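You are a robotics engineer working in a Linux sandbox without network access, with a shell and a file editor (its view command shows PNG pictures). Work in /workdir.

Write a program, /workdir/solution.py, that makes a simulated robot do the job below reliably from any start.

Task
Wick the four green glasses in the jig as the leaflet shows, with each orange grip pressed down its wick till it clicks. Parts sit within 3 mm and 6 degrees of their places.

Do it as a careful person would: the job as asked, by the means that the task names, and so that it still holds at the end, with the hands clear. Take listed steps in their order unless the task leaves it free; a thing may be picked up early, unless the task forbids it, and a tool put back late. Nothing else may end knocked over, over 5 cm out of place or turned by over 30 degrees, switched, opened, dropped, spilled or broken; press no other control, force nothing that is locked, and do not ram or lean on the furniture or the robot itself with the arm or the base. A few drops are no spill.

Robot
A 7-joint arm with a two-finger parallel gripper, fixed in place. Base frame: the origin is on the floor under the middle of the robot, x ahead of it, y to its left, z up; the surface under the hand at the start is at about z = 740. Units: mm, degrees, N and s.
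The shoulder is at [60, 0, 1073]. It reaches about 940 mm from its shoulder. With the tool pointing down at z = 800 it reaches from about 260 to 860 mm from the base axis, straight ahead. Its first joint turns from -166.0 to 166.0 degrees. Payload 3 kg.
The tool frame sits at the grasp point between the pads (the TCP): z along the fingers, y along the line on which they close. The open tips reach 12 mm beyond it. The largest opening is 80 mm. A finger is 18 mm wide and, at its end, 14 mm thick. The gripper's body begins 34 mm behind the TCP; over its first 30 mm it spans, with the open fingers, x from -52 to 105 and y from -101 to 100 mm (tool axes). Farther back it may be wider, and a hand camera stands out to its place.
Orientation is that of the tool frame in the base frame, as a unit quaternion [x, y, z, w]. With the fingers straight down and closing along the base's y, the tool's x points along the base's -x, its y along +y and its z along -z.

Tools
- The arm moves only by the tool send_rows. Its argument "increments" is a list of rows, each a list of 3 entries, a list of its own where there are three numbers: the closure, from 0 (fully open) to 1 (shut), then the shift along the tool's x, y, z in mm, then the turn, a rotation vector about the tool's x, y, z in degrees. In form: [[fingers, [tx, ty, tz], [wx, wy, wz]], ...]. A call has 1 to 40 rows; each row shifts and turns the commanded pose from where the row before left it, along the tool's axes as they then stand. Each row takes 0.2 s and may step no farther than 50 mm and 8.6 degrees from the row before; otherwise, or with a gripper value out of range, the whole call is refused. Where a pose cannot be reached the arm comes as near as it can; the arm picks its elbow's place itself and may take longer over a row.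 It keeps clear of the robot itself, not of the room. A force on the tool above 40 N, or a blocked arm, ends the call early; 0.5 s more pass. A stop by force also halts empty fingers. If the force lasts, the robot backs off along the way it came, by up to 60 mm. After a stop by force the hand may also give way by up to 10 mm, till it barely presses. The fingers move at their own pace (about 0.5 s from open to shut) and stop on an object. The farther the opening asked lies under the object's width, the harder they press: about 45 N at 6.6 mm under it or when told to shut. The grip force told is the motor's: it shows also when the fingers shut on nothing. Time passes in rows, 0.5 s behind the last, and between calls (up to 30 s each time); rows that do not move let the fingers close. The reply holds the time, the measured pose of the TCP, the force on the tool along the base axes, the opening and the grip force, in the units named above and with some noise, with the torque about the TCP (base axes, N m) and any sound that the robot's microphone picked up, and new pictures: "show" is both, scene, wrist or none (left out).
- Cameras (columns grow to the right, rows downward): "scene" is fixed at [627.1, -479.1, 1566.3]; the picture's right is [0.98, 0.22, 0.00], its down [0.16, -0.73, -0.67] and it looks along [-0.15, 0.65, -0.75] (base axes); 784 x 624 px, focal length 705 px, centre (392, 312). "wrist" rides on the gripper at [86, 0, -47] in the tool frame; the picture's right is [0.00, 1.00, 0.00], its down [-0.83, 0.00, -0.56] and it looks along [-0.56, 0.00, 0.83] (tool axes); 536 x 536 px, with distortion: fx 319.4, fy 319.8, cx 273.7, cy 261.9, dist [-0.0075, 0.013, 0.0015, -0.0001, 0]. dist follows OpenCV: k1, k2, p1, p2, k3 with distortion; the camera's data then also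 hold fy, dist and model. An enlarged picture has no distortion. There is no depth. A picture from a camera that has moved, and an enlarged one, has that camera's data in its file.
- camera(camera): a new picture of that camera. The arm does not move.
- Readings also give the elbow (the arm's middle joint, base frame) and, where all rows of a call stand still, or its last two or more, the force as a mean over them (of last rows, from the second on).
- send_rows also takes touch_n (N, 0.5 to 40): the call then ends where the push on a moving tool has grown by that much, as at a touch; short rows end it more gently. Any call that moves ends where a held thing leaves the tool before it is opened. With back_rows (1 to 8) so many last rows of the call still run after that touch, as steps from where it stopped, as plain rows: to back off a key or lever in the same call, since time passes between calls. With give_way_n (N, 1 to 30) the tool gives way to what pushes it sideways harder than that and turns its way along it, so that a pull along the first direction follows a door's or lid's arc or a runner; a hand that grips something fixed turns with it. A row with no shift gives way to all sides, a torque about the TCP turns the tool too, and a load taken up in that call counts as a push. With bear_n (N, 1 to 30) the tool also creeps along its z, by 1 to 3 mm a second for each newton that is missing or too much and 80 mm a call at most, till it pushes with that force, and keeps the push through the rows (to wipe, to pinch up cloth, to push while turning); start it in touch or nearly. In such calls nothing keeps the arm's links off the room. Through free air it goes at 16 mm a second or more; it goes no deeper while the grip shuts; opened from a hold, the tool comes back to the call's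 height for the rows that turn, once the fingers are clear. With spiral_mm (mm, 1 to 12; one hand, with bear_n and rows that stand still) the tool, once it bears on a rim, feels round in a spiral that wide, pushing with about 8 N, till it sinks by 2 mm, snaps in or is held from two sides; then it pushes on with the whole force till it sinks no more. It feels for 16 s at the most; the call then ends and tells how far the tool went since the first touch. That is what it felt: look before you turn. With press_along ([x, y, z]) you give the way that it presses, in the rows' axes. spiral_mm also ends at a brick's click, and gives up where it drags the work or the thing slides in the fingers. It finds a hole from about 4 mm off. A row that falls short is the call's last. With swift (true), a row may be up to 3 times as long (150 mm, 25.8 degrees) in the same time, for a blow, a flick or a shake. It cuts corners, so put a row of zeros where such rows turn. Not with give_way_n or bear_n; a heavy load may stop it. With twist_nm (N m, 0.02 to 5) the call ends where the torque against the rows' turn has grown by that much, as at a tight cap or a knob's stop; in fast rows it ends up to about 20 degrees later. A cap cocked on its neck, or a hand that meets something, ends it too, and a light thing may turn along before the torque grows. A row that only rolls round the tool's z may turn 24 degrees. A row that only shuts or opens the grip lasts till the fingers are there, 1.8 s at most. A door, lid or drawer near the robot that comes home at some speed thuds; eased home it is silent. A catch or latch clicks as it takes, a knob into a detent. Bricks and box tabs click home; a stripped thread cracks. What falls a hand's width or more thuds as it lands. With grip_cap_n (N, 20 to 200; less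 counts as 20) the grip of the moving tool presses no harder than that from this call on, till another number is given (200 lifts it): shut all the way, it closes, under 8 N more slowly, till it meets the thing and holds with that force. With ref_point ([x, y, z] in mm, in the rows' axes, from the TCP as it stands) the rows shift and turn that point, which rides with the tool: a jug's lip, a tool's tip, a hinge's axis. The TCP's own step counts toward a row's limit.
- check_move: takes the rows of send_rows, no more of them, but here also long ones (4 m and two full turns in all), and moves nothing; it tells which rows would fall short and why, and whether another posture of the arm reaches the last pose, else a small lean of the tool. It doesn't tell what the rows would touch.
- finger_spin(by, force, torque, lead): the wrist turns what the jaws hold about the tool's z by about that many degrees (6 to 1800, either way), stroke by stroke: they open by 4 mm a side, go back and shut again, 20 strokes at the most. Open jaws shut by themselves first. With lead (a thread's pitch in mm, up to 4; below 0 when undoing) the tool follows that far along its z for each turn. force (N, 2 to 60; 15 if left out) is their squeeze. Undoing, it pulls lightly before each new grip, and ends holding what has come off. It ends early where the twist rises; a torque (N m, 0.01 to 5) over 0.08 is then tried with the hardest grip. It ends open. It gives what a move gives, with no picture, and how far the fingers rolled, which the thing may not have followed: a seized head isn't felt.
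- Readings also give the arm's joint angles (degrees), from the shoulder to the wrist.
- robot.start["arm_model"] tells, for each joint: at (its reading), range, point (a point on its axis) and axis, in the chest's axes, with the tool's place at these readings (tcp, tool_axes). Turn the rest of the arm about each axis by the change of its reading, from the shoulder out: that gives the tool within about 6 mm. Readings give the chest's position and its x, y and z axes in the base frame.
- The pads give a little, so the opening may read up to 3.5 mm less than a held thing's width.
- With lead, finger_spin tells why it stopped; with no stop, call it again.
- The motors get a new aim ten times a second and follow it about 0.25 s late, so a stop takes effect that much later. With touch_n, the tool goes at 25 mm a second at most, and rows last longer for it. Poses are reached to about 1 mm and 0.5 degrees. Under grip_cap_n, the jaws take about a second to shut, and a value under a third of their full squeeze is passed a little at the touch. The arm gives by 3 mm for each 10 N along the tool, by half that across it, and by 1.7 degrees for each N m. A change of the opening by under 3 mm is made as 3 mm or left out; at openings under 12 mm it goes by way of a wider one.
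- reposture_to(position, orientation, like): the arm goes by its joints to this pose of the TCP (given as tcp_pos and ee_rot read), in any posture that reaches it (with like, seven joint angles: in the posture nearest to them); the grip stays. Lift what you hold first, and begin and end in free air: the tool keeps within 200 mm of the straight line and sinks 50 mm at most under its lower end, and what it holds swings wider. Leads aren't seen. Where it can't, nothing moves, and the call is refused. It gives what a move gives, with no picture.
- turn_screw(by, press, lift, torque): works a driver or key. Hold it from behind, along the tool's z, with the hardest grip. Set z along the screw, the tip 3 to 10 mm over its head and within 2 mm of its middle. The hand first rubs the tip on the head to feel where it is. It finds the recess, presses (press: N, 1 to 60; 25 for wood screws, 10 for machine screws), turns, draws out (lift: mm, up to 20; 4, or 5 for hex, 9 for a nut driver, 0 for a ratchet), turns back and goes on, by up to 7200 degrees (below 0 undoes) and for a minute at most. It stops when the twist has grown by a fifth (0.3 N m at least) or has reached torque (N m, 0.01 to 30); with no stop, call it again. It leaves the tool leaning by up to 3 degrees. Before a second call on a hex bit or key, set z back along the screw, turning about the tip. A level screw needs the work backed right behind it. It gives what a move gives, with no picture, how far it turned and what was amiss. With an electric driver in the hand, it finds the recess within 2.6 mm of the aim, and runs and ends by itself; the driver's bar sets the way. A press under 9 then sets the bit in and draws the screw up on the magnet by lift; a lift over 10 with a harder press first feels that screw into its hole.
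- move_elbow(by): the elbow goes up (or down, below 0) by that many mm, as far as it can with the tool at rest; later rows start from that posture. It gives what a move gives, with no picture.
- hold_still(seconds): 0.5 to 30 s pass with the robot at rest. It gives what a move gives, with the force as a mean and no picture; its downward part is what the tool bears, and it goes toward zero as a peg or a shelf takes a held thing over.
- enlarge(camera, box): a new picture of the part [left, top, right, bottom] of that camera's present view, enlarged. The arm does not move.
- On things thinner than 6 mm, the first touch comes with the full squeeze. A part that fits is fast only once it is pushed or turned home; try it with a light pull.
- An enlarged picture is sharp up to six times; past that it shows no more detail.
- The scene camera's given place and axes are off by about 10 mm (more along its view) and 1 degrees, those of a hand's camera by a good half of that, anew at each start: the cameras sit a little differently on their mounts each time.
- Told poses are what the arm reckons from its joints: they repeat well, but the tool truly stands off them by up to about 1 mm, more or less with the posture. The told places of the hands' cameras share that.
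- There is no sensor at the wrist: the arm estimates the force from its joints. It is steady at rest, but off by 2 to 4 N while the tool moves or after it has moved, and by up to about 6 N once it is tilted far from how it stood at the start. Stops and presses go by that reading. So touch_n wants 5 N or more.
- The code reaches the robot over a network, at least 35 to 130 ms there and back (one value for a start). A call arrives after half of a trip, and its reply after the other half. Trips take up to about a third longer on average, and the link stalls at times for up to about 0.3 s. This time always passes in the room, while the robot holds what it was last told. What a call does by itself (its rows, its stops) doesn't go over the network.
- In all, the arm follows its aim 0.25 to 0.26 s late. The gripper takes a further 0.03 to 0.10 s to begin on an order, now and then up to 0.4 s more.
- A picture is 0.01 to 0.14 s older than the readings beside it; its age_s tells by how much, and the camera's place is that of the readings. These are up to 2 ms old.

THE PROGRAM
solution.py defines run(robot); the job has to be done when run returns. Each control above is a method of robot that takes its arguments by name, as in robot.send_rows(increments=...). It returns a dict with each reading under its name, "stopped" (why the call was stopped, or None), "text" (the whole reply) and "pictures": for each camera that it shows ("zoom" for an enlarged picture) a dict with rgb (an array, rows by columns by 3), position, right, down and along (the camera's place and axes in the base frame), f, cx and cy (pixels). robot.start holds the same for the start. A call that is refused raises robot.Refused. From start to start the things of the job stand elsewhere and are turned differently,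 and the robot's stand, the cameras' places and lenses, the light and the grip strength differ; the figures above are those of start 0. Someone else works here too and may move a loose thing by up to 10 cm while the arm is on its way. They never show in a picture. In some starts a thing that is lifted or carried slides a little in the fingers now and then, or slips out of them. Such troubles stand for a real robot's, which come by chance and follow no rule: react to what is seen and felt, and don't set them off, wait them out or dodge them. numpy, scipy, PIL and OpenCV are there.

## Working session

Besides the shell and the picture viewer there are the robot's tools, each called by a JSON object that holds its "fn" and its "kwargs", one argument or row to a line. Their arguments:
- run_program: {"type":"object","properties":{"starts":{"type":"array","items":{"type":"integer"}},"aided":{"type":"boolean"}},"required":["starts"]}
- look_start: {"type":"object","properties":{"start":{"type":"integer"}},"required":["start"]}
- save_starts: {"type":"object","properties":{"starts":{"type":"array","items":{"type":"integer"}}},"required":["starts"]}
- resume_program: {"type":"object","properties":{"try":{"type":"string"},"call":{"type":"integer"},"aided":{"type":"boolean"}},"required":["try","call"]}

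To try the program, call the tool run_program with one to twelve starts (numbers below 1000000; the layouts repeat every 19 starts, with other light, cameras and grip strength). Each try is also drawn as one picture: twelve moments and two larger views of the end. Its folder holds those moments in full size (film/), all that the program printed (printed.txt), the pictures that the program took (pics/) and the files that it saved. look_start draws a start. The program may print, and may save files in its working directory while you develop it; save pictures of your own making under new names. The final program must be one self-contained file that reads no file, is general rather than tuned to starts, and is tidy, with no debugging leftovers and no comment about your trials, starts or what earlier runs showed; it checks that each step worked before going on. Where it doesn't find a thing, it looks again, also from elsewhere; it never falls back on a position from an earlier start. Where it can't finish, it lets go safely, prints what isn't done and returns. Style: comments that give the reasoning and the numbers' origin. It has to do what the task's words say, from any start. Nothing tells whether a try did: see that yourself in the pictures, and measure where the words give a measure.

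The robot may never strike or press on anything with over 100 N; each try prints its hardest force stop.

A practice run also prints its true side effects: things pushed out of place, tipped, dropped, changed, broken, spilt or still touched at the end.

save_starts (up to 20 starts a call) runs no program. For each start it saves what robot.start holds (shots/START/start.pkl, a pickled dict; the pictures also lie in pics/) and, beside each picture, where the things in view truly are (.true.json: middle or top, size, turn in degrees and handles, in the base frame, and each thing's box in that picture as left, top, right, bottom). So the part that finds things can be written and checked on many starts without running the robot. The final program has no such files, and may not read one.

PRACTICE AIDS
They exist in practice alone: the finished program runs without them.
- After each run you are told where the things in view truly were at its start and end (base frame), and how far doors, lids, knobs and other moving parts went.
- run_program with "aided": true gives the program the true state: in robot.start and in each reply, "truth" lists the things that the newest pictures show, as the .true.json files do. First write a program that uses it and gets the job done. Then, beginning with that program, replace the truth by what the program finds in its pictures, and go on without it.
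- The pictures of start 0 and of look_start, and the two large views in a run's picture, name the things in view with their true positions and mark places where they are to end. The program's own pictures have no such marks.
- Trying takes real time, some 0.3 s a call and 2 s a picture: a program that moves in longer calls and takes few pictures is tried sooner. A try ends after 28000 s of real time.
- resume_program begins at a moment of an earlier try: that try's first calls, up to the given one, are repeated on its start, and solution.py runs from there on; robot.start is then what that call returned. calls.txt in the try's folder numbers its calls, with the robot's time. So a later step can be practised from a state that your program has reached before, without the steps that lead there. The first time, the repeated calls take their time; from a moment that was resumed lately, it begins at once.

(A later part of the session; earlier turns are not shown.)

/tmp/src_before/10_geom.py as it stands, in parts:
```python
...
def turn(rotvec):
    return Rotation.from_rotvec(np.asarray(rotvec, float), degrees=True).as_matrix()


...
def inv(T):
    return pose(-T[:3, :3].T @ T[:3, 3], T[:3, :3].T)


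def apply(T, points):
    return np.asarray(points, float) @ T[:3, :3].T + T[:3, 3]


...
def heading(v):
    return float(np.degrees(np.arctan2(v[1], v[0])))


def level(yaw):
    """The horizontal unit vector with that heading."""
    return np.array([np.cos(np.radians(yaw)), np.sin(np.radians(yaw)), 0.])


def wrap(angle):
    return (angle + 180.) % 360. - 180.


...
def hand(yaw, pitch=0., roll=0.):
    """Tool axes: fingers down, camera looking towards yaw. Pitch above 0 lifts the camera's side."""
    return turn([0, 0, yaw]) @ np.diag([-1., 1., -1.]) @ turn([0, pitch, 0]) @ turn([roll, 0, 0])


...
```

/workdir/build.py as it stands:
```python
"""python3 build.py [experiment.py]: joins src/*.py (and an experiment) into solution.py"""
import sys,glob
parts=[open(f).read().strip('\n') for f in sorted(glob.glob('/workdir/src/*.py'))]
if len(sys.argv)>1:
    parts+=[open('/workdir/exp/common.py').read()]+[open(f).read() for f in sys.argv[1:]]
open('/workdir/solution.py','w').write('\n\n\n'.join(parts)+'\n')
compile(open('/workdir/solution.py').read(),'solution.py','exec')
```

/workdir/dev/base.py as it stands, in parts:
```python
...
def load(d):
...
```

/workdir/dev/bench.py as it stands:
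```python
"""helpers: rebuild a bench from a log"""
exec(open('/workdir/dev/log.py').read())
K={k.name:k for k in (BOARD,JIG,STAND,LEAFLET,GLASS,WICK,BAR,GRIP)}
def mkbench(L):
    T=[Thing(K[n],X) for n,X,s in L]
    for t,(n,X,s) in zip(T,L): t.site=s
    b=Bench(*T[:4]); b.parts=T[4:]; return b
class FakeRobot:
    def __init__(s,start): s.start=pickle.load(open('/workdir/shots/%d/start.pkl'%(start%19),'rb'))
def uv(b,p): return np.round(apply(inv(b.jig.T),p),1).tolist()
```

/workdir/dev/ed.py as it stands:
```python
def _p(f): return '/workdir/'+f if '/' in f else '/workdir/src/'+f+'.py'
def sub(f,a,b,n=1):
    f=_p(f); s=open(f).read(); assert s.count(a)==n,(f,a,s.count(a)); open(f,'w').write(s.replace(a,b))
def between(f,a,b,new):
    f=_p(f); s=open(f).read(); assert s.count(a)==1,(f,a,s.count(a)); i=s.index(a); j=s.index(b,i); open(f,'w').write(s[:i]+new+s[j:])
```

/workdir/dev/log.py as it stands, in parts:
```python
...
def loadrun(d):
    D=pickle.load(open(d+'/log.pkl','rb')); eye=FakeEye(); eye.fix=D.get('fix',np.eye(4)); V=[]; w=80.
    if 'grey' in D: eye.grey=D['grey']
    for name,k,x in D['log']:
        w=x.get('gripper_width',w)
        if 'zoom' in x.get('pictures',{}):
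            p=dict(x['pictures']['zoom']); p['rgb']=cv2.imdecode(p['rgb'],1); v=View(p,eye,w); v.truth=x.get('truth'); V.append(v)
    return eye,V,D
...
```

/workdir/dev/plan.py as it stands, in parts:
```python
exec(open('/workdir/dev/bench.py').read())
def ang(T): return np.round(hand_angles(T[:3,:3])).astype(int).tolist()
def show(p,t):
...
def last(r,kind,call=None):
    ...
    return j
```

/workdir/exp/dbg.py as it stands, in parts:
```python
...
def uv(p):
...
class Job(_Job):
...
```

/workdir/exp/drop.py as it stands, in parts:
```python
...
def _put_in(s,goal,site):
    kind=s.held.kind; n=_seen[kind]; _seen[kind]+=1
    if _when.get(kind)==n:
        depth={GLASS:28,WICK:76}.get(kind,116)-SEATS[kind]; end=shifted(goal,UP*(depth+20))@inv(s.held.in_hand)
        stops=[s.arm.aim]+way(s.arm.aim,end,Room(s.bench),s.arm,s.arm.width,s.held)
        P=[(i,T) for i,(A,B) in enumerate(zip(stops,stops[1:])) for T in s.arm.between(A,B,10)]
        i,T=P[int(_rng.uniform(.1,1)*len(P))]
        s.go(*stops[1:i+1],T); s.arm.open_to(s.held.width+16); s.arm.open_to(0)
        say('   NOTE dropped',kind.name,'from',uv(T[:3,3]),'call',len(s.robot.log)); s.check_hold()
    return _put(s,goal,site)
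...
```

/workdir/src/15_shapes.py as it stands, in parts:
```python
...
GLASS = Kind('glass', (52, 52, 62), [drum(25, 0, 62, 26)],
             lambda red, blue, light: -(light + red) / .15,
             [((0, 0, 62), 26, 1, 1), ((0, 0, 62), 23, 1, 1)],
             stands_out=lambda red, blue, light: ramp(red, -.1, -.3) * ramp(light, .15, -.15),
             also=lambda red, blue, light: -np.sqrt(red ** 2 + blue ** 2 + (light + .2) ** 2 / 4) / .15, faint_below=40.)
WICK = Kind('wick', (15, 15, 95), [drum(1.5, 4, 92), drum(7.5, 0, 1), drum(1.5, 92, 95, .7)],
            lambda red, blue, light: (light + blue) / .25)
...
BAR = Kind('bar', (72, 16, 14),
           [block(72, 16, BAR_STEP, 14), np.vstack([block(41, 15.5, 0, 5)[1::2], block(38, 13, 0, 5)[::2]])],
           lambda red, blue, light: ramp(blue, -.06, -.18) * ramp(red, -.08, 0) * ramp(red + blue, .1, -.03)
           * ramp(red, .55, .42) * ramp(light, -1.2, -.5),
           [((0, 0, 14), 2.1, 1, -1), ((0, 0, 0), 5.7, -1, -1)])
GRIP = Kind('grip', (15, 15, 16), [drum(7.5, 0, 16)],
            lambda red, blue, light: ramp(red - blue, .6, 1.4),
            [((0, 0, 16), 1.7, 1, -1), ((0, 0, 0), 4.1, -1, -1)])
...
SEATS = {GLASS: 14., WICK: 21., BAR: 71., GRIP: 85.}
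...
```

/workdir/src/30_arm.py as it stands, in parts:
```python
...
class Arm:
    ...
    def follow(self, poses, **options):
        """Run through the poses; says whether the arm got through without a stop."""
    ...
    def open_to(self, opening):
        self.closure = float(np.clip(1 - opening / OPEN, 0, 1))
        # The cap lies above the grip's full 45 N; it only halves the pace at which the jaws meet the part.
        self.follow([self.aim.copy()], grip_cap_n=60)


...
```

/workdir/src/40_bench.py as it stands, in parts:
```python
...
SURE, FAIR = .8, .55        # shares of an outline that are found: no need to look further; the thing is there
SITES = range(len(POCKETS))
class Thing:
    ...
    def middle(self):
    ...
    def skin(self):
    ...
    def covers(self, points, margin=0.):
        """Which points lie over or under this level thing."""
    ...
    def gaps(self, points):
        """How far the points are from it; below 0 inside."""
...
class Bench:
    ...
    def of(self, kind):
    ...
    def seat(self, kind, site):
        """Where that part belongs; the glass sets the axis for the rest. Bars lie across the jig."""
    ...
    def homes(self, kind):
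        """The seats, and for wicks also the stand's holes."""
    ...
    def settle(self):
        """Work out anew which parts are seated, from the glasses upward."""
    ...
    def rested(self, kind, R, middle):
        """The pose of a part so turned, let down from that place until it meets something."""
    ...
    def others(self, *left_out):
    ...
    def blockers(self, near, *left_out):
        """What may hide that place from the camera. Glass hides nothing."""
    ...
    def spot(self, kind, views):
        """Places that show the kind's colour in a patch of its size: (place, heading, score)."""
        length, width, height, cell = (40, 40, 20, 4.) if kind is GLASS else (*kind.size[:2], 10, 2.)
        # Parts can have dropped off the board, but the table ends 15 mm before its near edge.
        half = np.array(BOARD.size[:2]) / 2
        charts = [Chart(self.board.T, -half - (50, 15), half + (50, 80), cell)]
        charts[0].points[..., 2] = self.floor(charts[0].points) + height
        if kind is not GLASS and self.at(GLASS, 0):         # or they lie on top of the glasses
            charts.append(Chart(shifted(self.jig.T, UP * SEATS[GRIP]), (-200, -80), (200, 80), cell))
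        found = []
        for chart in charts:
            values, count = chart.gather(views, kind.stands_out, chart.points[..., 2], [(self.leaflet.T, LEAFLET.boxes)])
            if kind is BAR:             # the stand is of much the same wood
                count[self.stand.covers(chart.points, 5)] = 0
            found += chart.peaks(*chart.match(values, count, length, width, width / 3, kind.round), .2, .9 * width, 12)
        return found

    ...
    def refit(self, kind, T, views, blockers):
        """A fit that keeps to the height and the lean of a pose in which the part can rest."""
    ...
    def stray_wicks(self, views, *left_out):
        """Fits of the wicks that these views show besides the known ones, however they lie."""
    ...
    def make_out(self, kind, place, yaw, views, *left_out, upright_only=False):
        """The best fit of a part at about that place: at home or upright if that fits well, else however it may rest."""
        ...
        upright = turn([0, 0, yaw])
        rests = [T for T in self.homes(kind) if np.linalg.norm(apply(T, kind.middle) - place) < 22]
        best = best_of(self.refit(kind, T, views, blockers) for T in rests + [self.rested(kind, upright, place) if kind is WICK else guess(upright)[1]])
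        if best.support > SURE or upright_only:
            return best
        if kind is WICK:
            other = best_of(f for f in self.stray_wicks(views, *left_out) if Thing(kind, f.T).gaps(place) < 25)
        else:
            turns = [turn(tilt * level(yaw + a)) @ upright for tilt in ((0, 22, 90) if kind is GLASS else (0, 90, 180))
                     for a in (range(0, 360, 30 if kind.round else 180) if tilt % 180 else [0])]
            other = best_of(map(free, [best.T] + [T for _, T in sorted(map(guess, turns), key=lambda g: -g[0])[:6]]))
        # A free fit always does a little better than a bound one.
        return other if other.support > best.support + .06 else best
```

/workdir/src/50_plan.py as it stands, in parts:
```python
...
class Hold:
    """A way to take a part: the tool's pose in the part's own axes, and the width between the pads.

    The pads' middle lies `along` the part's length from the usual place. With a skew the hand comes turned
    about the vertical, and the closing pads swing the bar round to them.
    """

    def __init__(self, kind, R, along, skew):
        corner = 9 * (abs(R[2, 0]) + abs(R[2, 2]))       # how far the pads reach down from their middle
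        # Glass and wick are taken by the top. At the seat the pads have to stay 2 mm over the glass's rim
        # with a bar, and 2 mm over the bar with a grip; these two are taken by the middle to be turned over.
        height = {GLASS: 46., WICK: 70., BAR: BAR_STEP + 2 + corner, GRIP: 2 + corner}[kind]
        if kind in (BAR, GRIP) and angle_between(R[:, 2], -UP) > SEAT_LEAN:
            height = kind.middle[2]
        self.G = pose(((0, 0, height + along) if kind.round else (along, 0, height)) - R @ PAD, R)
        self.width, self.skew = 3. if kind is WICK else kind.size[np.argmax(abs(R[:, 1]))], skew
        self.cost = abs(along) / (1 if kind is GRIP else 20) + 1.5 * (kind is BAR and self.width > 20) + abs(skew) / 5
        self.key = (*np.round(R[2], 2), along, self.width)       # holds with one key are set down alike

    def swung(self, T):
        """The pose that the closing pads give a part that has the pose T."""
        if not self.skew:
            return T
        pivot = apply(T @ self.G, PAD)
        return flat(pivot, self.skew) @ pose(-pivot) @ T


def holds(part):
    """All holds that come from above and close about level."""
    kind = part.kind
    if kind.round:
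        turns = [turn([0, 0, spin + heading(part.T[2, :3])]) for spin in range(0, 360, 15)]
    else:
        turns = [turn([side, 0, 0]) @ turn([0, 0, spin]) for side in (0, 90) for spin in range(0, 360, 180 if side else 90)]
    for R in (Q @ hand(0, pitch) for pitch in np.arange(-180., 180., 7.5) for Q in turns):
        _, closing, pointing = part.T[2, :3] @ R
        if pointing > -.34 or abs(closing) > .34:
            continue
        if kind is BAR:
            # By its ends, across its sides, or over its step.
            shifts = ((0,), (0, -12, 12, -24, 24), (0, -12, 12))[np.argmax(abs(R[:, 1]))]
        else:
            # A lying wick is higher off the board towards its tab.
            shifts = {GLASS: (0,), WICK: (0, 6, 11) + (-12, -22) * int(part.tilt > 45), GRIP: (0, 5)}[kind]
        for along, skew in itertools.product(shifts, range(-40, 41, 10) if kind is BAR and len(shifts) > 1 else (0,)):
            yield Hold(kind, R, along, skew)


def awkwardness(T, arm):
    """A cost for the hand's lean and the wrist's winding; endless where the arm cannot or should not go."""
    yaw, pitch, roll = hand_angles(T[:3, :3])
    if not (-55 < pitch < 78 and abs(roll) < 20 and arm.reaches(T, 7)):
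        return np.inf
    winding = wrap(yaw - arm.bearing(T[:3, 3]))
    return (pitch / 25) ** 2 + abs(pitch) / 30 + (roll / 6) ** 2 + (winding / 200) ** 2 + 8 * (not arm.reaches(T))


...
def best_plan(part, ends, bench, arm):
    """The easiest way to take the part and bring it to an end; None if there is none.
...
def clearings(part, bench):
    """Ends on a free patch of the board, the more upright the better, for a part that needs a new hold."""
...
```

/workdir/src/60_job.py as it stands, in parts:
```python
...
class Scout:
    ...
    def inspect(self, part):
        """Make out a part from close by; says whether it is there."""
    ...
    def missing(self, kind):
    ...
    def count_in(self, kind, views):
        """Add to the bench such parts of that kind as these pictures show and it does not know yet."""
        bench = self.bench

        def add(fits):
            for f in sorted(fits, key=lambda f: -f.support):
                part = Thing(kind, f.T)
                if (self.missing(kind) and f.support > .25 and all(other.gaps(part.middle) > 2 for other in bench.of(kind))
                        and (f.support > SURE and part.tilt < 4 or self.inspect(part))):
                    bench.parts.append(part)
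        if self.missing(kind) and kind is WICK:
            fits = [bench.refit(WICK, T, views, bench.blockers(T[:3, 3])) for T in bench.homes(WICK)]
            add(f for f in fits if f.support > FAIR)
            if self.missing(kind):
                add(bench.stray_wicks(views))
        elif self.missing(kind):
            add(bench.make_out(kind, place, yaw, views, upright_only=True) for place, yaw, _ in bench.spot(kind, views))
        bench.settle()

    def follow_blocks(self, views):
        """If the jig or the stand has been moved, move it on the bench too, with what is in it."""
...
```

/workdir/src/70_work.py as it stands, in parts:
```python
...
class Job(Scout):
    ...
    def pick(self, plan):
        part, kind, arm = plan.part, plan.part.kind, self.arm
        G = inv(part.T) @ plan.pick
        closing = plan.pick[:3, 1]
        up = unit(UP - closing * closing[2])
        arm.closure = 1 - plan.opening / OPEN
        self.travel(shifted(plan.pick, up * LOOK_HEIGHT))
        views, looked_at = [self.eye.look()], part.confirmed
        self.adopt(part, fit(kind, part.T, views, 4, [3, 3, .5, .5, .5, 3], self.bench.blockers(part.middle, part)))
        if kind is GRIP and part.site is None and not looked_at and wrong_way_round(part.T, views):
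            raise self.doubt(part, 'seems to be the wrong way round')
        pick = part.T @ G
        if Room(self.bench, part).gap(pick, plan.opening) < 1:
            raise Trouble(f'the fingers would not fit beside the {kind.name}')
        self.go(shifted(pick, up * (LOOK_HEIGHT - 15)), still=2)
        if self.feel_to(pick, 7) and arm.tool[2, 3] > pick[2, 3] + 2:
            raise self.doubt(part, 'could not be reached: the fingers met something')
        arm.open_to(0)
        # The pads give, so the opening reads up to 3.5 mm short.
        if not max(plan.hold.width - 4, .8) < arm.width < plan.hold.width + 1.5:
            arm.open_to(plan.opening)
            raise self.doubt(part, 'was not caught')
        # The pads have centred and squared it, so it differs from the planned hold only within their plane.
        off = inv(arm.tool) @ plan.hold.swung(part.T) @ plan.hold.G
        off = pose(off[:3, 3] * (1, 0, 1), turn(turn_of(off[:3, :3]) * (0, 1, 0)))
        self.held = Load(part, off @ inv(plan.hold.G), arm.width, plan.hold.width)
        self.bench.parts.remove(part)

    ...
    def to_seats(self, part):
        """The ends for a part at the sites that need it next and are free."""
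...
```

```bash
cd /workdir; cat src/25_fit.py | sed -n 1,215p
```

```text
# ---------------------------------------------------------------- fitting a thing's outline to pictures

def outline(kind, T, view, count=90):
    """Points on the silhouette and round the mouths: place, outward direction in the picture, the mouth's tone or 0."""
    hulls = []
    for piece in kind.pieces:
        world = apply(T, piece)
        px = view.pixels(world)
        order = cv2.convexHull(px.astype(np.float32), returnPoints=False)[:, 0]
        hulls.append((world[order], px[order]))
    sides = [np.roll(px, -1, 0) - px for _, px in hulls]
    lengths = [np.linalg.norm(side, axis=1) + 1e-9 for side in sides]
    normals = [np.stack([side[:, 1], -side[:, 0]], 1) / n[:, None] for side, n in zip(sides, lengths)]
    gap = max(sum(n.sum() for n in lengths) / count, 1.5)
    points, outward = [], []
    for k, (world, px) in enumerate(hulls):
        ends = np.cumsum(lengths[k])
        at = np.arange(gap / 2, ends[-1], gap)
        i = np.searchsorted(ends, at)
        share = 1 - (ends[i] - at) / lengths[k][i]
        p = world[i] + (np.roll(world, -1, 0) - world)[i] * share[:, None]
        free = np.ones(len(p), bool)
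        for m, (_, other) in enumerate(hulls):
            if m != k:
                beyond = (view.pixels(p) + normals[k][i])[:, None] - other
                free &= (beyond * normals[m]).sum(-1).max(1) > 0
        points.append(p[free])
        outward.append(normals[k][i][free])
    shade = [np.zeros(len(p)) for p in points]
    for centre, radius, side, tone in kind.mouths:
        to_eye = unit(view.eye - apply(T, centre))
        if side * T[:3, 2] @ to_eye > .15 and radius / view.scale(apply(T, centre)) > 4:
            p = apply(T, ring(radius, 0, 20 if radius < 20 else 36) + centre)
            px = view.pixels(p)
            along = np.roll(px, -1, 0) - np.roll(px, 1, 0)
            n = np.stack([along[:, 1], -along[:, 0]], 1) / np.linalg.norm(along, axis=1)[:, None]
            # A light mouth shows only on its near side, against the wall behind it.
            shows = (tone < 0) | ((p - apply(T, centre)) @ to_eye > .15 * radius)
            points.append(p[shows])
            outward.append((n * np.sign((n * (px - px.mean(0))).sum(1))[:, None])[shows])
            shade.append(np.full(shows.sum(), tone))
    return np.vstack(points), np.vstack(outward), np.concatenate(shade)


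def find_edges(kind, view, px, outward, tone, reach):
    """Along each outward line, the offset (pixels) of the likeliest edge and the trust in it (0 to 1).

    The thing's colours choose the edge; the plain colour step places it, since that has no bias.
    """
    step = max(reach / 14, .7)
    half = int(np.ceil(reach / step)) + 3
    offsets = np.arange(-half, half + 1) * step
    line = px[:, None] + outward[:, None] * offsets[:, None]
    aside = outward[:, None, ::-1] * [1, -1] * max(step / 3, .8)

    def profile(image):
        return sum(sample(image, line + k * aside) for k in (-2, -1, 0, 1, 2)) / 5
    colour = profile(view.smooth)
    like = np.array([profile(view.rated(measure)) for measure in (kind.looks, kind.also) if measure])
    like = np.where(tone[:, None] == 0, like, tone[:, None] * np.log(colour.sum(-1) + 12) / .3)
    # A bright thing's hue bleeds some pixels into a dark ground, so the ground is also read farther out.
    ground = np.minimum(like, like[..., np.minimum(np.arange(len(offsets)) + int(3.5 / step), len(offsets) - 1)])
    sense = np.clip(like[..., :-6] - ground[..., 6:], 0, 1).max(0)
    change = np.linalg.norm(colour[:, 2:] - colour[:, :-2], axis=-1)
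    before, here, after = change[:, 1:-3], change[:, 2:-2], change[:, 3:-1]
    trust = sense * ramp(here / (colour[:, 3:-3].mean(-1) + 30), .015, .08) * ((here >= before) & (here > after))
    score = trust * here ** .3 * np.exp(-.7 * (offsets[3:-3] / reach) ** 2)
    best = np.arange(len(px)), score.argmax(1)
    bend = np.minimum(before[best] - 2 * here[best] + after[best], -1e-6)
    fine = np.clip((before[best] - after[best]) / (2 * bend), -.5, .5)
    return offsets[3:-3][best[1]] + fine * step, trust[best]


class Fit:
    """A pose and the share of the visible outline that has an edge where the pose puts it."""

    def __init__(self, T, support, shares, seen):
        self.T, self.support, self.shares, self.seen = T, support, shares, seen


def slide(kind, guess, views, span, blockers=(), axes=np.eye(3)[:2]):
    """The guess shifted along two axes, by up to span, to where its outline best parts the kind's look
    from the background; and how well (-1 to 1). It brings a rough guess within the reach of fit()."""
    grid = np.linspace(-span, span, 15)
    shifts = np.stack(np.meshgrid(grid, grid), -1).reshape(-1, 2) @ axes
    total, count = np.zeros(len(shifts)), 20
    for view in views:
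        p, outward, tone = outline(kind, guess, view)
        use = view.sees(p, blockers)
        if use.any():
            px = view.pixels(p[use] + shifts[:, None])
            across = outward[use] * np.maximum(span / 10 / view.scale(p[use]), 1.5)[:, None]

            def step(image):
                return np.clip(sample(image, px - across) - sample(image, px + across), -1, 1)
            edge = np.max([step(view.rated(measure)) for measure in (kind.looks, kind.also) if measure], 0)
            total += np.where(tone[use] == 0, edge, tone[use] * step(view.tones[2] / .3)).sum(1)
            count += use.sum()
    score = total / count - .02 * np.linalg.norm(shifts, axis=1) / span
    return shifted(guess, shifts[score.argmax()]), float(score.max())


def fit(kind, guess, views, reach, spread, blockers=(), axes=np.eye(3), pivot=None):
    """Move a thing from the guess until its outline lies on the edges in all views.

    reach is how far (mm) an edge is looked for at first; spread is how far the guess may be off in shift
    (mm) and turn (degrees) along the given axes, turning about the pivot (its middle if left out).
    """
    x, spread = np.zeros(6), np.asarray(spread, float)
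    pivot = apply(guess, kind.middle) if pivot is None else pivot

    def moved(x):
        R = turn(axes @ x[3:])
        return pose(pivot + axes @ x[:3] - R @ pivot, R) @ guess

    def measure(T, view, reach):
        p, outward, tone = outline(kind, T, view)
        use = view.sees(p, blockers)
        if use.sum() < 6:
            return None
        p, outward, tone = p[use], outward[use], tone[use]
        scale = view.scale(p)
        offset, trust = find_edges(kind, view, view.pixels(p), outward, tone, max(reach / scale.mean(), 3))
        # An edge is good to a pixel, and the camera's place to 0.2 mm.
        worth = np.where(apply(inv(T), p)[:, 2] < kind.faint_below, .25, 1.)
        return p, outward, offset * scale, trust, np.hypot(scale, .2), worth, use.mean()

    reaches = [reach] + [r for r in reach * .7 ** np.arange(12) if r > .7] + [.7, .7]
    for r in reaches:
        T = moved(x)
        rows, gaps, weights, limits = [], [], [], []
        for view in views:
            m = measure(T, view, r)
            if m is None:
                continue
            p, outward, gap, trust, grain, _, _ = m
            ray = (p - view.eye) @ view.pose[:3, :3]
            n = np.column_stack([outward, -(outward * ray[:, :2]).sum(1) / ray[:, 2]]) @ view.pose[:3, :3].T
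            lever = np.cross(p - pivot - axes @ x[:3], n) * np.pi / 180
            rows.append(np.hstack([n @ axes, lever @ axes]))
            gaps.append(gap)
            # Neighbouring edge points err alike, so about every fourth counts.
            weights.append(trust / np.maximum(grain, r / 8) ** 2 / 4)
            limits.append(np.maximum(grain, r / 3))
        if not rows:
            return Fit(guess, 0., [0.] * len(views), 0.)
        J, gap, weight, limit = np.vstack(rows), *map(np.concatenate, (gaps, weights, limits))
        dx = np.zeros(6)
        for _ in range(4):
            w = weight / (1 + ((gap - J @ dx) / limit) ** 2) ** 2
            dx = np.linalg.solve((J.T * w) @ J + np.diag(spread ** -2), (J.T * w) @ gap - x / spread ** 2)
        x = x + dx
    T = moved(x)
    shares, seen = [], []
    for view in views:
        m = measure(T, view, .7)
        _, _, gap, trust, grain, worth, visible = m or (0, 0, 0., 0., 1., 1., 0.)
        shares.append(float(np.average(ramp(trust, .1, .4) * ramp(abs(gap) / grain, 2.5, 1.2), weights=worth)))
        seen.append(visible)
    return Fit(T, float(np.dot(shares, seen) / max(sum(seen), 1e-6)), shares, float(sum(seen)))


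def fit_held(kind, in_hand, view):
    """The part's pose in the fingers now. It can have slid in the pads' plane and turned between them."""
    tool = view.tool
    pivot, down = apply(tool, PAD), unit(tool[:3, 1] * tool[2, 1] - UP)
    plane = np.array([down, .3 * np.cross(tool[:3, 1], down)])        # it slides mostly downward

    def fitted(T, reach, shift, lean):
        return fit(kind, T, [view], reach, [shift, .7, shift, .5, lean, .5], (), tool[:3, :3], pivot)
    best = fitted(tool @ in_hand, 2, 1, 1)
    leant = [tool @ pose(PAD, turn([0, lean, 0])) @ pose(-PAD) @ in_hand for lean in range(-42, 43, 6)]
    guesses = sorted((slide(kind, T, [view], 12, axes=plane) for T in leant), key=lambda guess: -guess[1])
    other = max((fitted(T, 2.5, 1.5, 3) for T in [tool @ in_hand] + [T for T, _ in guesses[:5]]), key=lambda f: f.support)
    # A free fit always does a little better than a bound one.
    return other if other.support > best.support + .08 else best


def wrong_way_round(T, views):
    """Whether a grip with that pose shows its countersink at the top, or its plain face below.

    3 mm from the axis a plain face has the colour of its rim within 7 %; the countersink differs by 24 % and more.
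    """
    vote = 0.
    for view, (z, side) in itertools.product(views, ((GRIP.size[2], 1), (0, -1))):
        facing = side * T[:3, 2] @ unit(view.eye - T[:3, 3])
        rings = apply(T, [ring(3.1, z, 24), ring(6, z, 24)])
        if facing > .2 and view.sees(rings).all():
            inner, outer = sample(view.smooth, view.pixels(rings))
            uneven = np.median(np.linalg.norm(inner - outer, axis=1) / np.linalg.norm(outer, axis=1))
            vote += side * facing * np.log(uneven / .13 + .01)
    return vote > 0


def find_tab(view, near, share):
    """The held wick's tab, if it lay at the height of that point; None if it is not to be seen there."""
    tab, guess = TAB.pinched(unit(view.tool[:3, 1] * (1, 1, 0)), share), pose(near)
    for span in (16, 3):
        guess, _ = slide(tab, guess, [view], span)
    f = fit(tab, guess, [view], 1.5, [2, 2, .01, .01, .01, .01])
    return f.T[:3, 3] if f.support > .5 and f.seen > .5 else None


def find_threads(views, low, high, allowed):
    """The ends of straight, thin, white lines between two heights, the longest first.

    A point in space is kept if it is allowed and most views that see it show such a line there.
    """
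    ridges, wide = [], []
    for view in views:
        per_mm = 1 / view.scale(view.at_height(view.eye + view.pose[:3, 2], (low + high) / 2))
        ridge = cv2.morphologyEx(view.rated(WICK.looks), cv2.MORPH_TOPHAT, np.ones((int(8 * per_mm) + 2,) * 2))
        ridges.append(ridge > 2)
        wide.append(cv2.dilate(ridges[-1].astype(np.float32), np.ones((3, 3))))
    clouds = [np.zeros((0, 3))]
```

```bash
cd /workdir; cat > dev/cover.py <<'E'
"""cover.py KIND N: share of random resting poses near the full jig that get a plan"""
exec(open('/workdir/dev/plan.py').read())
import sys
kind=K[sys.argv[1]]; N=int(sys.argv[2]); rng=np.random.default_rng(1)
runs=['026_start65','026_start63','026_start61','027_start72']
B=[(mkbench(pickle.load(open('/workdir/runs/%s/log.pkl'%r,'rb'))['bench']),Job(FakeRobot(int(r.split('start')[1])))) for r in runs]
bad=[]; n=0; t0=time.time()
while n<N:
    b0,j=B[n%4]; b=copy.copy(b0); j.bench=b
    b.parts=[]
    for k in SEATS:
        for s in SITES:
            if k is kind and s==1: continue
            if k is GRIP and kind is BAR: continue
            t=Thing(k,b.seat(k,s)); t.site=s; b.parts.append(t)
    p=apply(b.jig.T,(rng.uniform(-230,230),rng.uniform(-130,125),10)); roll=rng.choice([0,90,90,180]); R=turn([0,0,rng.uniform(0,360)])@turn([roll,0,0])
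    part=Thing(kind,b.rested(kind,R,p))
    if min(t.gaps(part.skin()).min() for t in b.others())<-.1 or part.middle[2]<b.board.top+5: continue
    if part.middle[2]>b.jig.top and not b.jig.covers(part.middle): continue
    b.parts.append(part); n+=1
    t=time.time(); plan=best_plan(part,j.to_seats(part),b,j.arm) or best_plan(part,clearings(part,b),b,j.arm)
    if plan is None: bad.append(1); print('none',n,uv(b,part.middle),'roll',roll,'axis',round(wrap(2*heading(inv(b.jig.T)[:3,:3]@R[:,2 if kind.round else 0]))/2),'%.0fs'%(time.time()-t),flush=True)
print(kind.name,len(bad),'of',N,'%.0fs'%(time.time()-t0))
E
python3 build.py; (timeout 560 python3 dev/cover.py grip 60 > /tmp/g0.txt &) ; timeout 560 python3 dev/cover.py bar 40; sleep 5; cat /tmp/g0.txt
```

```text
none 8 [64.1, 75.3, 8.0] roll 90 axis 29 16s
none 12 [-147.9, -29.0, 36.0] roll 90 axis -43 5s
none 17 [2.8, 70.2, 7.0] roll 0 axis -29 15s
none 23 [-98.7, 60.8, 8.0] roll 90 axis 24 4s
none 25 [48.6, 75.5, 8.0] roll 90 axis -4 22s
none 2 [-86.5, -22.1, 36.0] roll 0 axis 5 31s
none 3 [-90.5, -14.4, 36.0] roll 180 axis -25 33s
none 5 [-156.1, 117.3, 7.4] roll 90 axis -3 5s
none 6 [56.8, 68.1, 7.4] roll 90 axis -5 1s
none 8 [-201.3, 33.5, 7.4] roll 90 axis 79 1s
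none 9 [42.8, -63.7, 7.4] roll 90 axis -42 1s
none 15 [64.1, 75.3, 7.4] roll 90 axis -58 2s
none 16 [-160.8, -7.0, 35.5] roll 90 axis -76 5s
none 21 [-147.9, -29.0, 35.5] roll 90 axis 49 3s
none 23 [-55.0, 54.9, 7.4] roll 90 axis -70 0s
none 28 [-86.0, 17.1, 35.5] roll 90 axis -58 2s
none 29 [126.3, 71.7, 7.4] roll 90 axis -10 2s
none 33 [-45.2, -54.7, 8.0] roll 0 axis 57 2s
```

```bash
cd /workdir; pkill -f cover.py; python3 - <<'E'
exec(open('/workdir/dev/ed.py').read())
between('50_plan','def holds(part):','def awkwardness','''def holds(part):
    """All holds that come from above and close about level."""
    kind, lying = part.kind, 45 < part.tilt < 135
    if kind.round:
        turns = [turn([0, 0, spin + heading(part.T[2, :3])]) for spin in range(0, 360, 15)]
        turns += [turns[0] @ turn([side, 0, 0]) for side in (90, -90) if kind is GRIP]
    else:
        turns = [turn([side, 0, 0]) @ turn([0, 0, spin]) for side in (0, 90) for spin in range(0, 360, 180 if side else 90)]
    for R in (Q @ hand(0, pitch) for pitch in np.arange(-180., 180., 7.5) for Q in turns):
        _, closing, pointing = part.T[2, :3] @ R
        if pointing > -.34 or abs(closing) > (.05 if kind.round and lying else .34):
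            continue
        across, shifts, skew = np.argmax(abs(R[:, 1])), (0,), 0
        if kind is BAR and across > 0:          # across its sides or over its step, not by its ends
            shifts, skew = (0, -12, 12, -24, 24)[:5 if across == 1 else 3], 40
        elif kind is WICK:                      # a lying one is higher off the board towards its tab
            shifts = (0, 6, 11, -12, -22)[:5 if lying else 3]
        elif kind is GRIP:
            shifts, skew = (0,) if lying else (0, 5), 20 * lying
        for along, by in itertools.product(shifts, range(-skew, skew + 1, 10)):
            yield Hold(kind, R, along, by)


''')
sub('50_plan',"about the vertical, and the closing pads swing the bar round to them.","about the vertical, and the closing pads swing the part round to them.")
sub('70_work',"""        # The pads give, so the opening reads up to 3.5 mm short.
        if not max(plan.hold.width - 4, .8) < arm.width < plan.hold.width + 1.5:""","""        # The pads give, so the opening reads up to 3.5 mm short; a part that is taken askew may stay a little so.
        if not max(plan.hold.width - 4, .8) < arm.width < plan.hold.width + 1.5 + abs(plan.hold.skew) / 6:""")
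sub('40_bench',"""            turns = [turn(tilt * level(yaw + a)) @ upright for tilt in ((0, 22, 90) if kind is GLASS else (0, 90, 180))
                     for a in (range(0, 360, 30 if kind.round else 180) if tilt % 180 else [0])]
""","""            turns = [turn(tilt * level(yaw + a)) @ upright for tilt in ((0, 22, 90) if kind is GLASS else (0, 90, 180))
                     for a in (range(0, 360, 30 if kind.round else 180) if tilt % 180 else [0])]
            if kind is BAR:         # one end may rest on the jig or the stand
                turns = [turn(slope * level(yaw + 90)) @ R for R in turns for slope in (0, -26, 26)]
""")
E
python3 build.py; cat > /tmp/d.py <<'E'
exec(open('/workdir/dev/plan.py').read())
eye,V,D=loadrun('/workdir/runs/027_start69')
b=mkbench(D['bench']); b.parts=[p for p in b.parts if p.site is not None and p.kind is not GRIP]
print([ (t['name'],t['centre'],t['yaw'],t['tilt']) for t in V[113].truth if 'bar' in t['name'] and t['tilt']>10])
for n,place in ((113,(71,-68,781)),(116,(65,-63,780)),(148,(71,-69,781)),(183,(79,-72,781))):
  for yaw in (-174,-160):
    p=apply(b.jig.T,(*place[:2],0)); p[2]=place[2]-10
    t=time.time(); f=b.make_out(BAR,p,yaw,V[n-2:n+1]); print(n,round(f.support,2),apply(f.T,BAR.middle).round(1),round(Thing(BAR,f.T).tilt),'%.1fs'%(time.time()-t))
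print([(uv(b,p),round(y),round(s,2)) for p,y,s in b.spot(BAR,V[73:77])])
print([(uv(b,p),round(y),round(s,2)) for p,y,s in b.spot(BAR,V[77:85])])
print([(uv(b,p),round(y),round(s,2)) for p,y,s in b.spot(BAR,V[97:105])])
import cv2
cv2.imwrite('/tmp/m.png',np.hstack([cv2.resize(V[n].rgb[:,:,::-1],(400,400)) for n in (73,111,112,113)]))
E
python3 /tmp/d.py
```

```text
[('centring bar', [507.0, 132.0, 770.0], -174.0, 26)]
113 0.81 [507.1 132.3 768.5] 26 0.8s
113 0.8 [506.9 132.7 768.8] 26 0.8s
116 0.61 [505.7 132.1 768. ] 25 0.7s
116 0.8 [506.9 132.8 768.7] 27 0.7s
148 0.8 [507.  132.3 768.7] 26 0.8s
148 0.81 [507.  132.3 768.7] 26 0.9s
183 0.79 [507.1 132.4 768.5] 26 0.9s
183 0.79 [507.1 132.4 768.5] 26 0.9s
[([136.2, -97.6, 10.0], -19, 0.8), ([234.5, 12.1, 9.9], 40, 0.65), ([64.7, 76.6, 10.0], 129, 0.64), ([150.2, -91.7, 9.9], -19, 0.62), ([124.2, -105.6, 10.0], -15, 0.59), ([234.5, -3.9, 9.9], 40, 0.5), ([48.7, 78.6, 10.0], 129, 0.49), ([80.7, 74.5, 9.9], 129, 0.49), ([236.6, 28.1, 9.9], 40, 0.47), ([162.2, -83.7, 9.9], -15, 0.45), ([110.1, -111.5, 10.0], -19, 0.42), ([74.3, -65.4, 10.0], 10, 0.39), ([168.0, -54.0, 85.0], 40, 0.23), ([138.0, -54.0, 85.0], -19, 0.23)]
[([136.2, -97.6, 10.0], -15, 0.89), ([234.5, 12.1, 9.9], 40, 0.87), ([66.7, 76.6, 10.0], 125, 0.77), ([232.5, -3.9, 9.9], 40, 0.64), ([150.2, -89.7, 9.9], -15, 0.64), ([122.2, -103.6, 10.0], -19, 0.62), ([236.6, 28.1, 9.9], 40, 0.62), ([50.7, 78.6, 10.0], 129, 0.56), ([82.7, 74.5, 9.9], 125, 0.53), ([110.1, -111.5, 10.0], -15, 0.46), ([236.6, 44.1, 9.9], 40, 0.43), ([232.4, -19.9, 9.9], 40, 0.41), ([88.0, 52.0, 85.0], -45, 0.25), ([122.0, 50.0, 85.0], -45, 0.23), ([72.0, 52.0, 85.0], -45, 0.22), ([164.0, -74.0, 85.0], -45, 0.22), ([56.0, 52.0, 85.0], -45, 0.21), ([106.0, 52.0, 85.0], -45, 0.2)]
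[([72.3, -67.4, 10.0], 2, 0.43), ([84.3, -59.5, 10.0], -7, 0.35), ([62.2, -79.4, 10.0], -2, 0.28), ([88.3, -45.5, 10.0], 10, 0.25), ([-110.0, -148.9, 10.0], -45, 0.24), ([-94.0, -148.9, 10.0], -45, 0.24), ([-78.0, -149.0, 10.0], -45, 0.24), ([82.6, 24.5, 38.0], 36, 0.22), ([82.4, -35.5, 38.0], 53, 0.22), ([-117.4, 25.1, 24.0], 48, 0.22), ([100.3, -53.5, 10.0], -28, 0.22), ([-106.0, -162.9, 10.0], -2, 0.21), ([42.0, 2.0, 85.0], 44, 0.69), ([-122.0, 4.0, 85.0], 49, 0.68), ([124.0, 0.0, 85.0], 44, 0.65), ([42.0, -14.0, 85.0], 49, 0.52), ([42.0, 18.0, 85.0], 44, 0.51), ([-122.0, -12.0, 85.0], 49, 0.5), ([-122.0, 20.0, 85.0], 44, 0.49), ([124.0, 16.0, 85.0], 44, 0.46), ([124.0, -16.0, 85.0], 49, 0.46), ([40.0, -30.0, 85.0], 40, 0.37), ([42.0, 34.0, 85.0], 44, 0.35), ([-124.0, -28.0, 85.0], 40, 0.33)]
```

View /tmp/m.png

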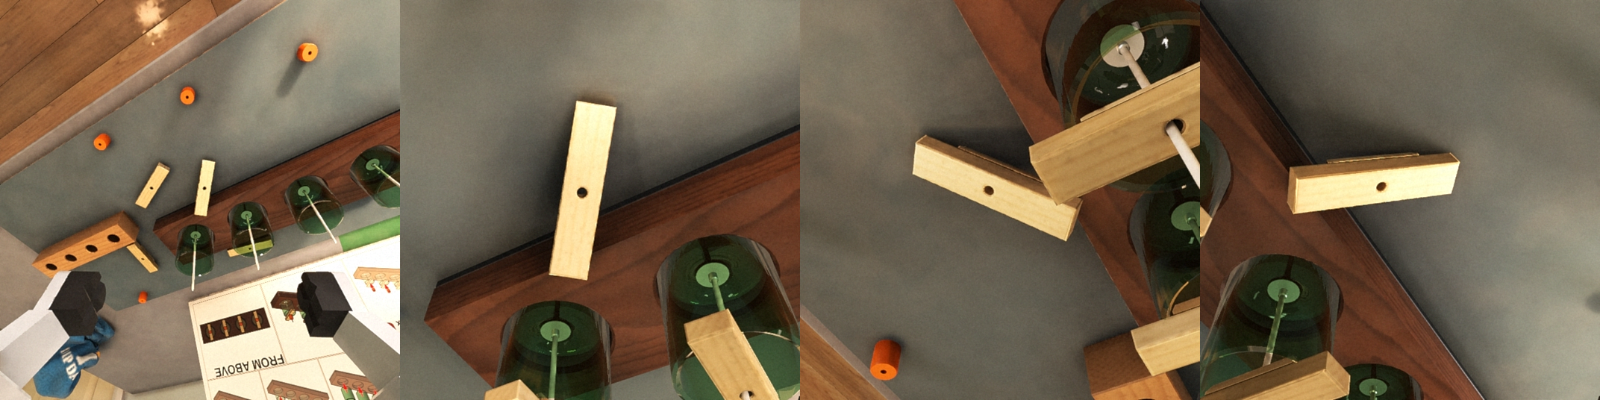

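```bash
cd /workdir; sed -n 215,291p src/25_fit.py; python3 - <<'E'
exec(open('/workdir/dev/ed.py').read())
sub('40_bench',"""            if kind is BAR:             # the stand is of much the same wood
                count[self.stand.covers(chart.points, 5)] = 0
""","""            # Known parts need no finding, and the stand is of much the same wood as the bars.
            for thing in [part for part in self.of(kind) if part.tilt < 4] + [self.stand] * (kind is BAR):
                count[thing.covers(chart.points, 5) & (chart.points[..., 2] < thing.top + 30)] = 0
""")
between('60_job',"        def add(fits):","        bench.settle()\n\n    def follow_blocks",'''        def add(fits, least):
            for f in sorted(fits, key=lambda f: -f.support):
                part = Thing(kind, f.T)
                if (self.missing(kind) and f.support > least and all(other.gaps(part.middle) > 2 for other in bench.of(kind))
                        and (f.support > SURE and part.tilt < 4 or self.inspect(part))):
                    bench.parts.append(part)
        # First as parts usually stand, which is quickly done; then however they may lie.
        for usual in (True, False):
            if self.missing(kind) and kind is not WICK:
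                add([bench.make_out(kind, place, yaw, views, upright_only=usual) for place, yaw, _ in bench.spot(kind, views)],
                    .25 if usual else FAIR)
            elif self.missing(kind) and usual:
                add([bench.refit(WICK, T, views, bench.blockers(T[:3, 3])) for T in bench.homes(WICK)], FAIR)
            elif self.missing(kind):
                add(bench.stray_wicks(views), .25)
''')
E
python3 build.py; cat > /tmp/d.py <<'E'
exec(open('/workdir/dev/plan.py').read())
eye,V,D=loadrun('/workdir/runs/027_start69')
b=mkbench(D['snaps'][342][0])
for vs in (V[73:77],V[77:85]):
    t=time.time()
    print([(uv(b,p),round(s,2),round(b.make_out(BAR,p,y,vs,upright_only=True).support,2),round(b.make_out(BAR,p,y,vs).support,2)) for p,y,s in b.spot(BAR,vs)],time.time()-t)
E
python3 /tmp/d.py;  (timeout 400 python3 dev/cover.py grip 40 > /tmp/g1.txt &) ; sleep 300; cat /tmp/g1.txt
```

```text
    clouds = [np.zeros((0, 3))]
    for view, ridge in zip(views, ridges):
        rays = view.rays(2 * np.argwhere(ridge[::2, ::2])[:, ::-1])
        points = view.at_height(view.eye + rays[rays[:, 2] < -.2, None], np.arange(low, high, 1.5)[:, None])
        if len(points):
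            seen = np.array([other.sees(points) for other in views])
            hits = (seen * [sample(image, other.pixels(points)) > .5 for other, image in zip(views, wide)]).sum(0)
            clouds.append(points[(hits >= 2) & (hits > .7 * seen.sum(0))])
    cloud = np.unique(np.round(np.vstack(clouds) / 1.5), axis=0) * 1.5
    cloud, threads, random = cloud[allowed(cloud)], [], np.random.default_rng(0)
    while len(threads) < 6 and len(cloud) > 20:
        best, tree = np.zeros((0, 3)), cKDTree(cloud)
        for a in cloud[random.integers(len(cloud), size=250)]:
            around = cloud[tree.query_ball_point(a, WICK.size[2] * .6)]
            for b in around[random.integers(len(around), size=4)]:
                if np.linalg.norm(b - a) > 15:
                    line = around[np.linalg.norm(np.cross(around - a, unit(b - a)), axis=1) < 2.5]
                    best = line if len(line) > len(best) else best
        if len(best) < 20:
            break
        centre = best.mean(0)
        axis = np.linalg.svd(best - centre, full_matrices=False)[2][0]
        along, off = (cloud - centre) @ axis, np.linalg.norm(np.cross(cloud - centre, axis), axis=1)
        inside = abs(along) < WICK.size[2] * .8
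        threads.append(centre + np.percentile(along[inside & (off < 2.5)], [.5, 99.5])[:, None] * axis)
        cloud = cloud[~inside | (off > 6)]
    return threads


class Chart:
    """A grid laid level over the work, on which views are combined as if seen from straight above."""

    def __init__(self, frame, low, high, cell):
        self.frame, self.cell = frame, cell
        x, y = np.meshgrid(np.arange(low[0], high[0], cell), np.arange(low[1], high[1], cell))
        self.points = apply(frame, np.stack([x, y, np.zeros_like(x)], -1))

    def gather(self, views, measure, z, blockers=()):
        """The measure's mean over the views that see each cell at height z, and how many do."""
        points = self.points.copy()
        points[..., 2] = z
        total, count = np.zeros(points.shape[:2], np.float32), np.zeros(points.shape[:2], np.float32)
        for view in views:
            seen = view.sees(points, blockers)
            total += sample(view.rated(measure), view.pixels(points)) * seen
            count += seen
        return total / np.maximum(count, 1), count

    def match(self, values, seen, length, width, margin, round_=False):
        """For each cell: the best contrast of such a patch against the margin round it, and its heading."""
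        n = int((np.hypot(length, width) / 2 + margin * 1.5) / self.cell) + 2
        x, y = np.meshgrid(*[np.arange(-n, n + 1) * self.cell] * 2)
        seen = (seen > 0).astype(np.float32)
        best, angles = np.full(values.shape, -1., np.float32), np.zeros(values.shape)
        for angle in [0] if round_ else np.arange(0, 180, min(15., np.degrees(width / length) / 3, 1500 / length)):
            c, s, _ = level(angle)
            out = (np.hypot(x, y) - length / 2 if round_ else
                   np.maximum(abs(x * c + y * s) - length / 2, abs(y * c - x * s) - width / 2))
            means = []
            for area in ((out < 0) & (out > -20), (out > self.cell) & (out < self.cell + margin)):
                kernel = (area / area.sum()).astype(np.float32)
                share = cv2.filter2D(seen, -1, kernel, borderType=cv2.BORDER_CONSTANT)
                total = cv2.filter2D(values * seen, -1, kernel, borderType=cv2.BORDER_CONSTANT)
                means.append((total / np.maximum(share, .05), share))
            score = (means[0][0] - means[1][0]) * ramp(means[0][1], .2, .9) * ramp(means[1][1], .1, .4)
            angles[score > best] = angle + heading(self.frame[:3, 0])
            best = np.maximum(best, score)
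        return best, angles

    def peaks(self, score, angles, least, apart, most):
        """The best cells, at least so far apart: (place, heading, score)."""
        score, found = score.copy(), []
        while len(found) < most and score.max() > least:
            at = np.unravel_index(score.argmax(), score.shape)
            found.append((self.points[at].copy(), angles[at], float(score[at])))
            score[np.linalg.norm(self.points - self.points[at], axis=-1) < apart] = -1
        return found
[([74.3, -65.4, 10.0], 0.39, 0.44, 0.76), ([410.3, -52.4, -2.1], 0.38, 0.07, 0.07), ([426.3, -52.5, -2.2], 0.34, 0.13, 0.19), ([82.3, -53.5, 10.0], 0.32, 0.34, 0.54), ([402.3, -64.4, -2.1], 0.32, 0.08, 0.08), ([396.3, -70.4, 9.9], 0.3, 0.0, 0.0), ([398.3, -54.4, 9.9], 0.29, 0.03, 0.03), ([64.2, -77.4, 10.0], 0.25, 0.45, 0.67), ([304.4, -28.1, 9.9], 0.25, 0.26, 0.39), ([418.3, -64.5, -2.1], 0.24, 0.02, 0.11), ([428.4, -36.5, -2.2], 0.24, 0.0, 0.0), ([86.4, -41.5, 38.0], 0.23, 0.19, 0.39), ([168.0, -54.0, 85.0], 0.23, 0.05, 0.19), ([138.0, -54.0, 85.0], 0.23, 0.0, 0.15)] 11.935365676879883
[([74.3, -65.4, 10.0], 0.4, 0.37, 0.65), ([82.3, -53.5, 10.0], 0.31, 0.26, 0.49), ([68.2, -79.4, 10.0], 0.28, 0.07, 0.3), ([86.4, -41.5, 38.0], 0.23, 0.21, 0.37), ([308.4, -28.1, 9.9], 0.22, 0.02, 0.27), ([-114.0, -148.9, 10.0], 0.2, 0.11, 0.11), ([-98.0, -148.9, 10.0], 0.2, 0.12, 0.12), ([-82.0, -149.0, 10.0], 0.2, 0.1, 0.26), ([350.4, -28.3, 9.9], 0.2, 0.02, 0.16), ([88.0, 52.0, 85.0], 0.25, 0.14, 0.51), ([122.0, 50.0, 85.0], 0.23, 0.08, 0.17), ([72.0, 52.0, 85.0], 0.22, 0.13, 0.85), ([164.0, -74.0, 85.0], 0.22, 0.14, 0.37), ([56.0, 52.0, 85.0], 0.21, 0.1, 0.3), ([106.0, 52.0, 85.0], 0.2, 0.1, 0.33)] 23.600558042526245
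none 2 [-86.5, -22.1, 36.0] roll 0 axis 5 29s
none 3 [-90.5, -14.4, 36.0] roll 180 axis -25 32s
none 6 [56.8, 68.1, 7.4] roll 90 axis -5 5s
none 9 [42.8, -63.7, 7.4] roll 90 axis -42 1s
```

```bash
cd /workdir; pkill -f cover.py; cat /tmp/g1.txt | tail -4; cat > /tmp/c.py <<'E'
exec(open('/workdir/dev/bench.py').read())
for d in ('025_start49','025_start60','025_start62','027_start69','027_start70','027_start72'):
    D=pickle.load(open('/workdir/runs/'+d+'/log.pkl','rb')); L=D['log']; prev=None; out=[]
    for i,(n,k,x) in enumerate(L):
        if n=='send_rows' and len(k['increments'])==1 and prev is not None and prev['gripper_width']-x['gripper_width']>25: out.append((prev['gripper_width'],x['gripper_width'],round(x['t']-prev['t'],1)))
        if 'tcp_pos' in x: prev=x
    print(d,out)
E
python3 /tmp/c.py
```

```text
none 2 [-86.5, -22.1, 36.0] roll 0 axis 5 29s
none 3 [-90.5, -14.4, 36.0] roll 180 axis -25 32s
none 6 [56.8, 68.1, 7.4] roll 90 axis -5 5s
none 9 [42.8, -63.7, 7.4] roll 90 axis -42 1s
025_start49 [(67.7, 0.0, 1.3), (79.9, 0.0, 1.2), (29.2, 0.0, 1.0)]
025_start60 [(67.8, 0.0, 1.1), (30.9, 0.0, 1.0), (29.2, 0.0, 0.9)]
025_start62 [(67.8, 0.0, 1.2), (31.4, 0.0, 1.1), (29.3, 0.0, 1.0)]
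027_start69 [(80.0, 0.0, 1.1), (28.8, 0.0, 1.0)]
027_start70 [(80.0, 0.0, 1.1), (28.5, 0.0, 1.0)]
027_start72 [(80.0, 0.0, 1.4), (28.4, 0.0, 1.0)]
```

```bash
cd /workdir; python3 - <<'E'
exec(open('/workdir/dev/ed.py').read())
sub('30_arm',"""        # The cap lies above the grip's full 45 N; it only halves the pace at which the jaws meet the part.
        self.follow([self.aim.copy()], grip_cap_n=60)
""","""        self.follow([self.aim.copy()])

    def shut(self):
        \"\"\"Close on a part: under the lowest cap, which slows the jaws, and then with the full squeeze.\"\"\"
        self.closure = 1.
        for cap in (20, 200):
            self.follow([self.aim.copy()], grip_cap_n=cap)
""")
sub('70_work',"        arm.open_to(0)\n","        arm.shut()\n")
E
python3 build.py exp/dbg.py
```

```text
(no output)
```

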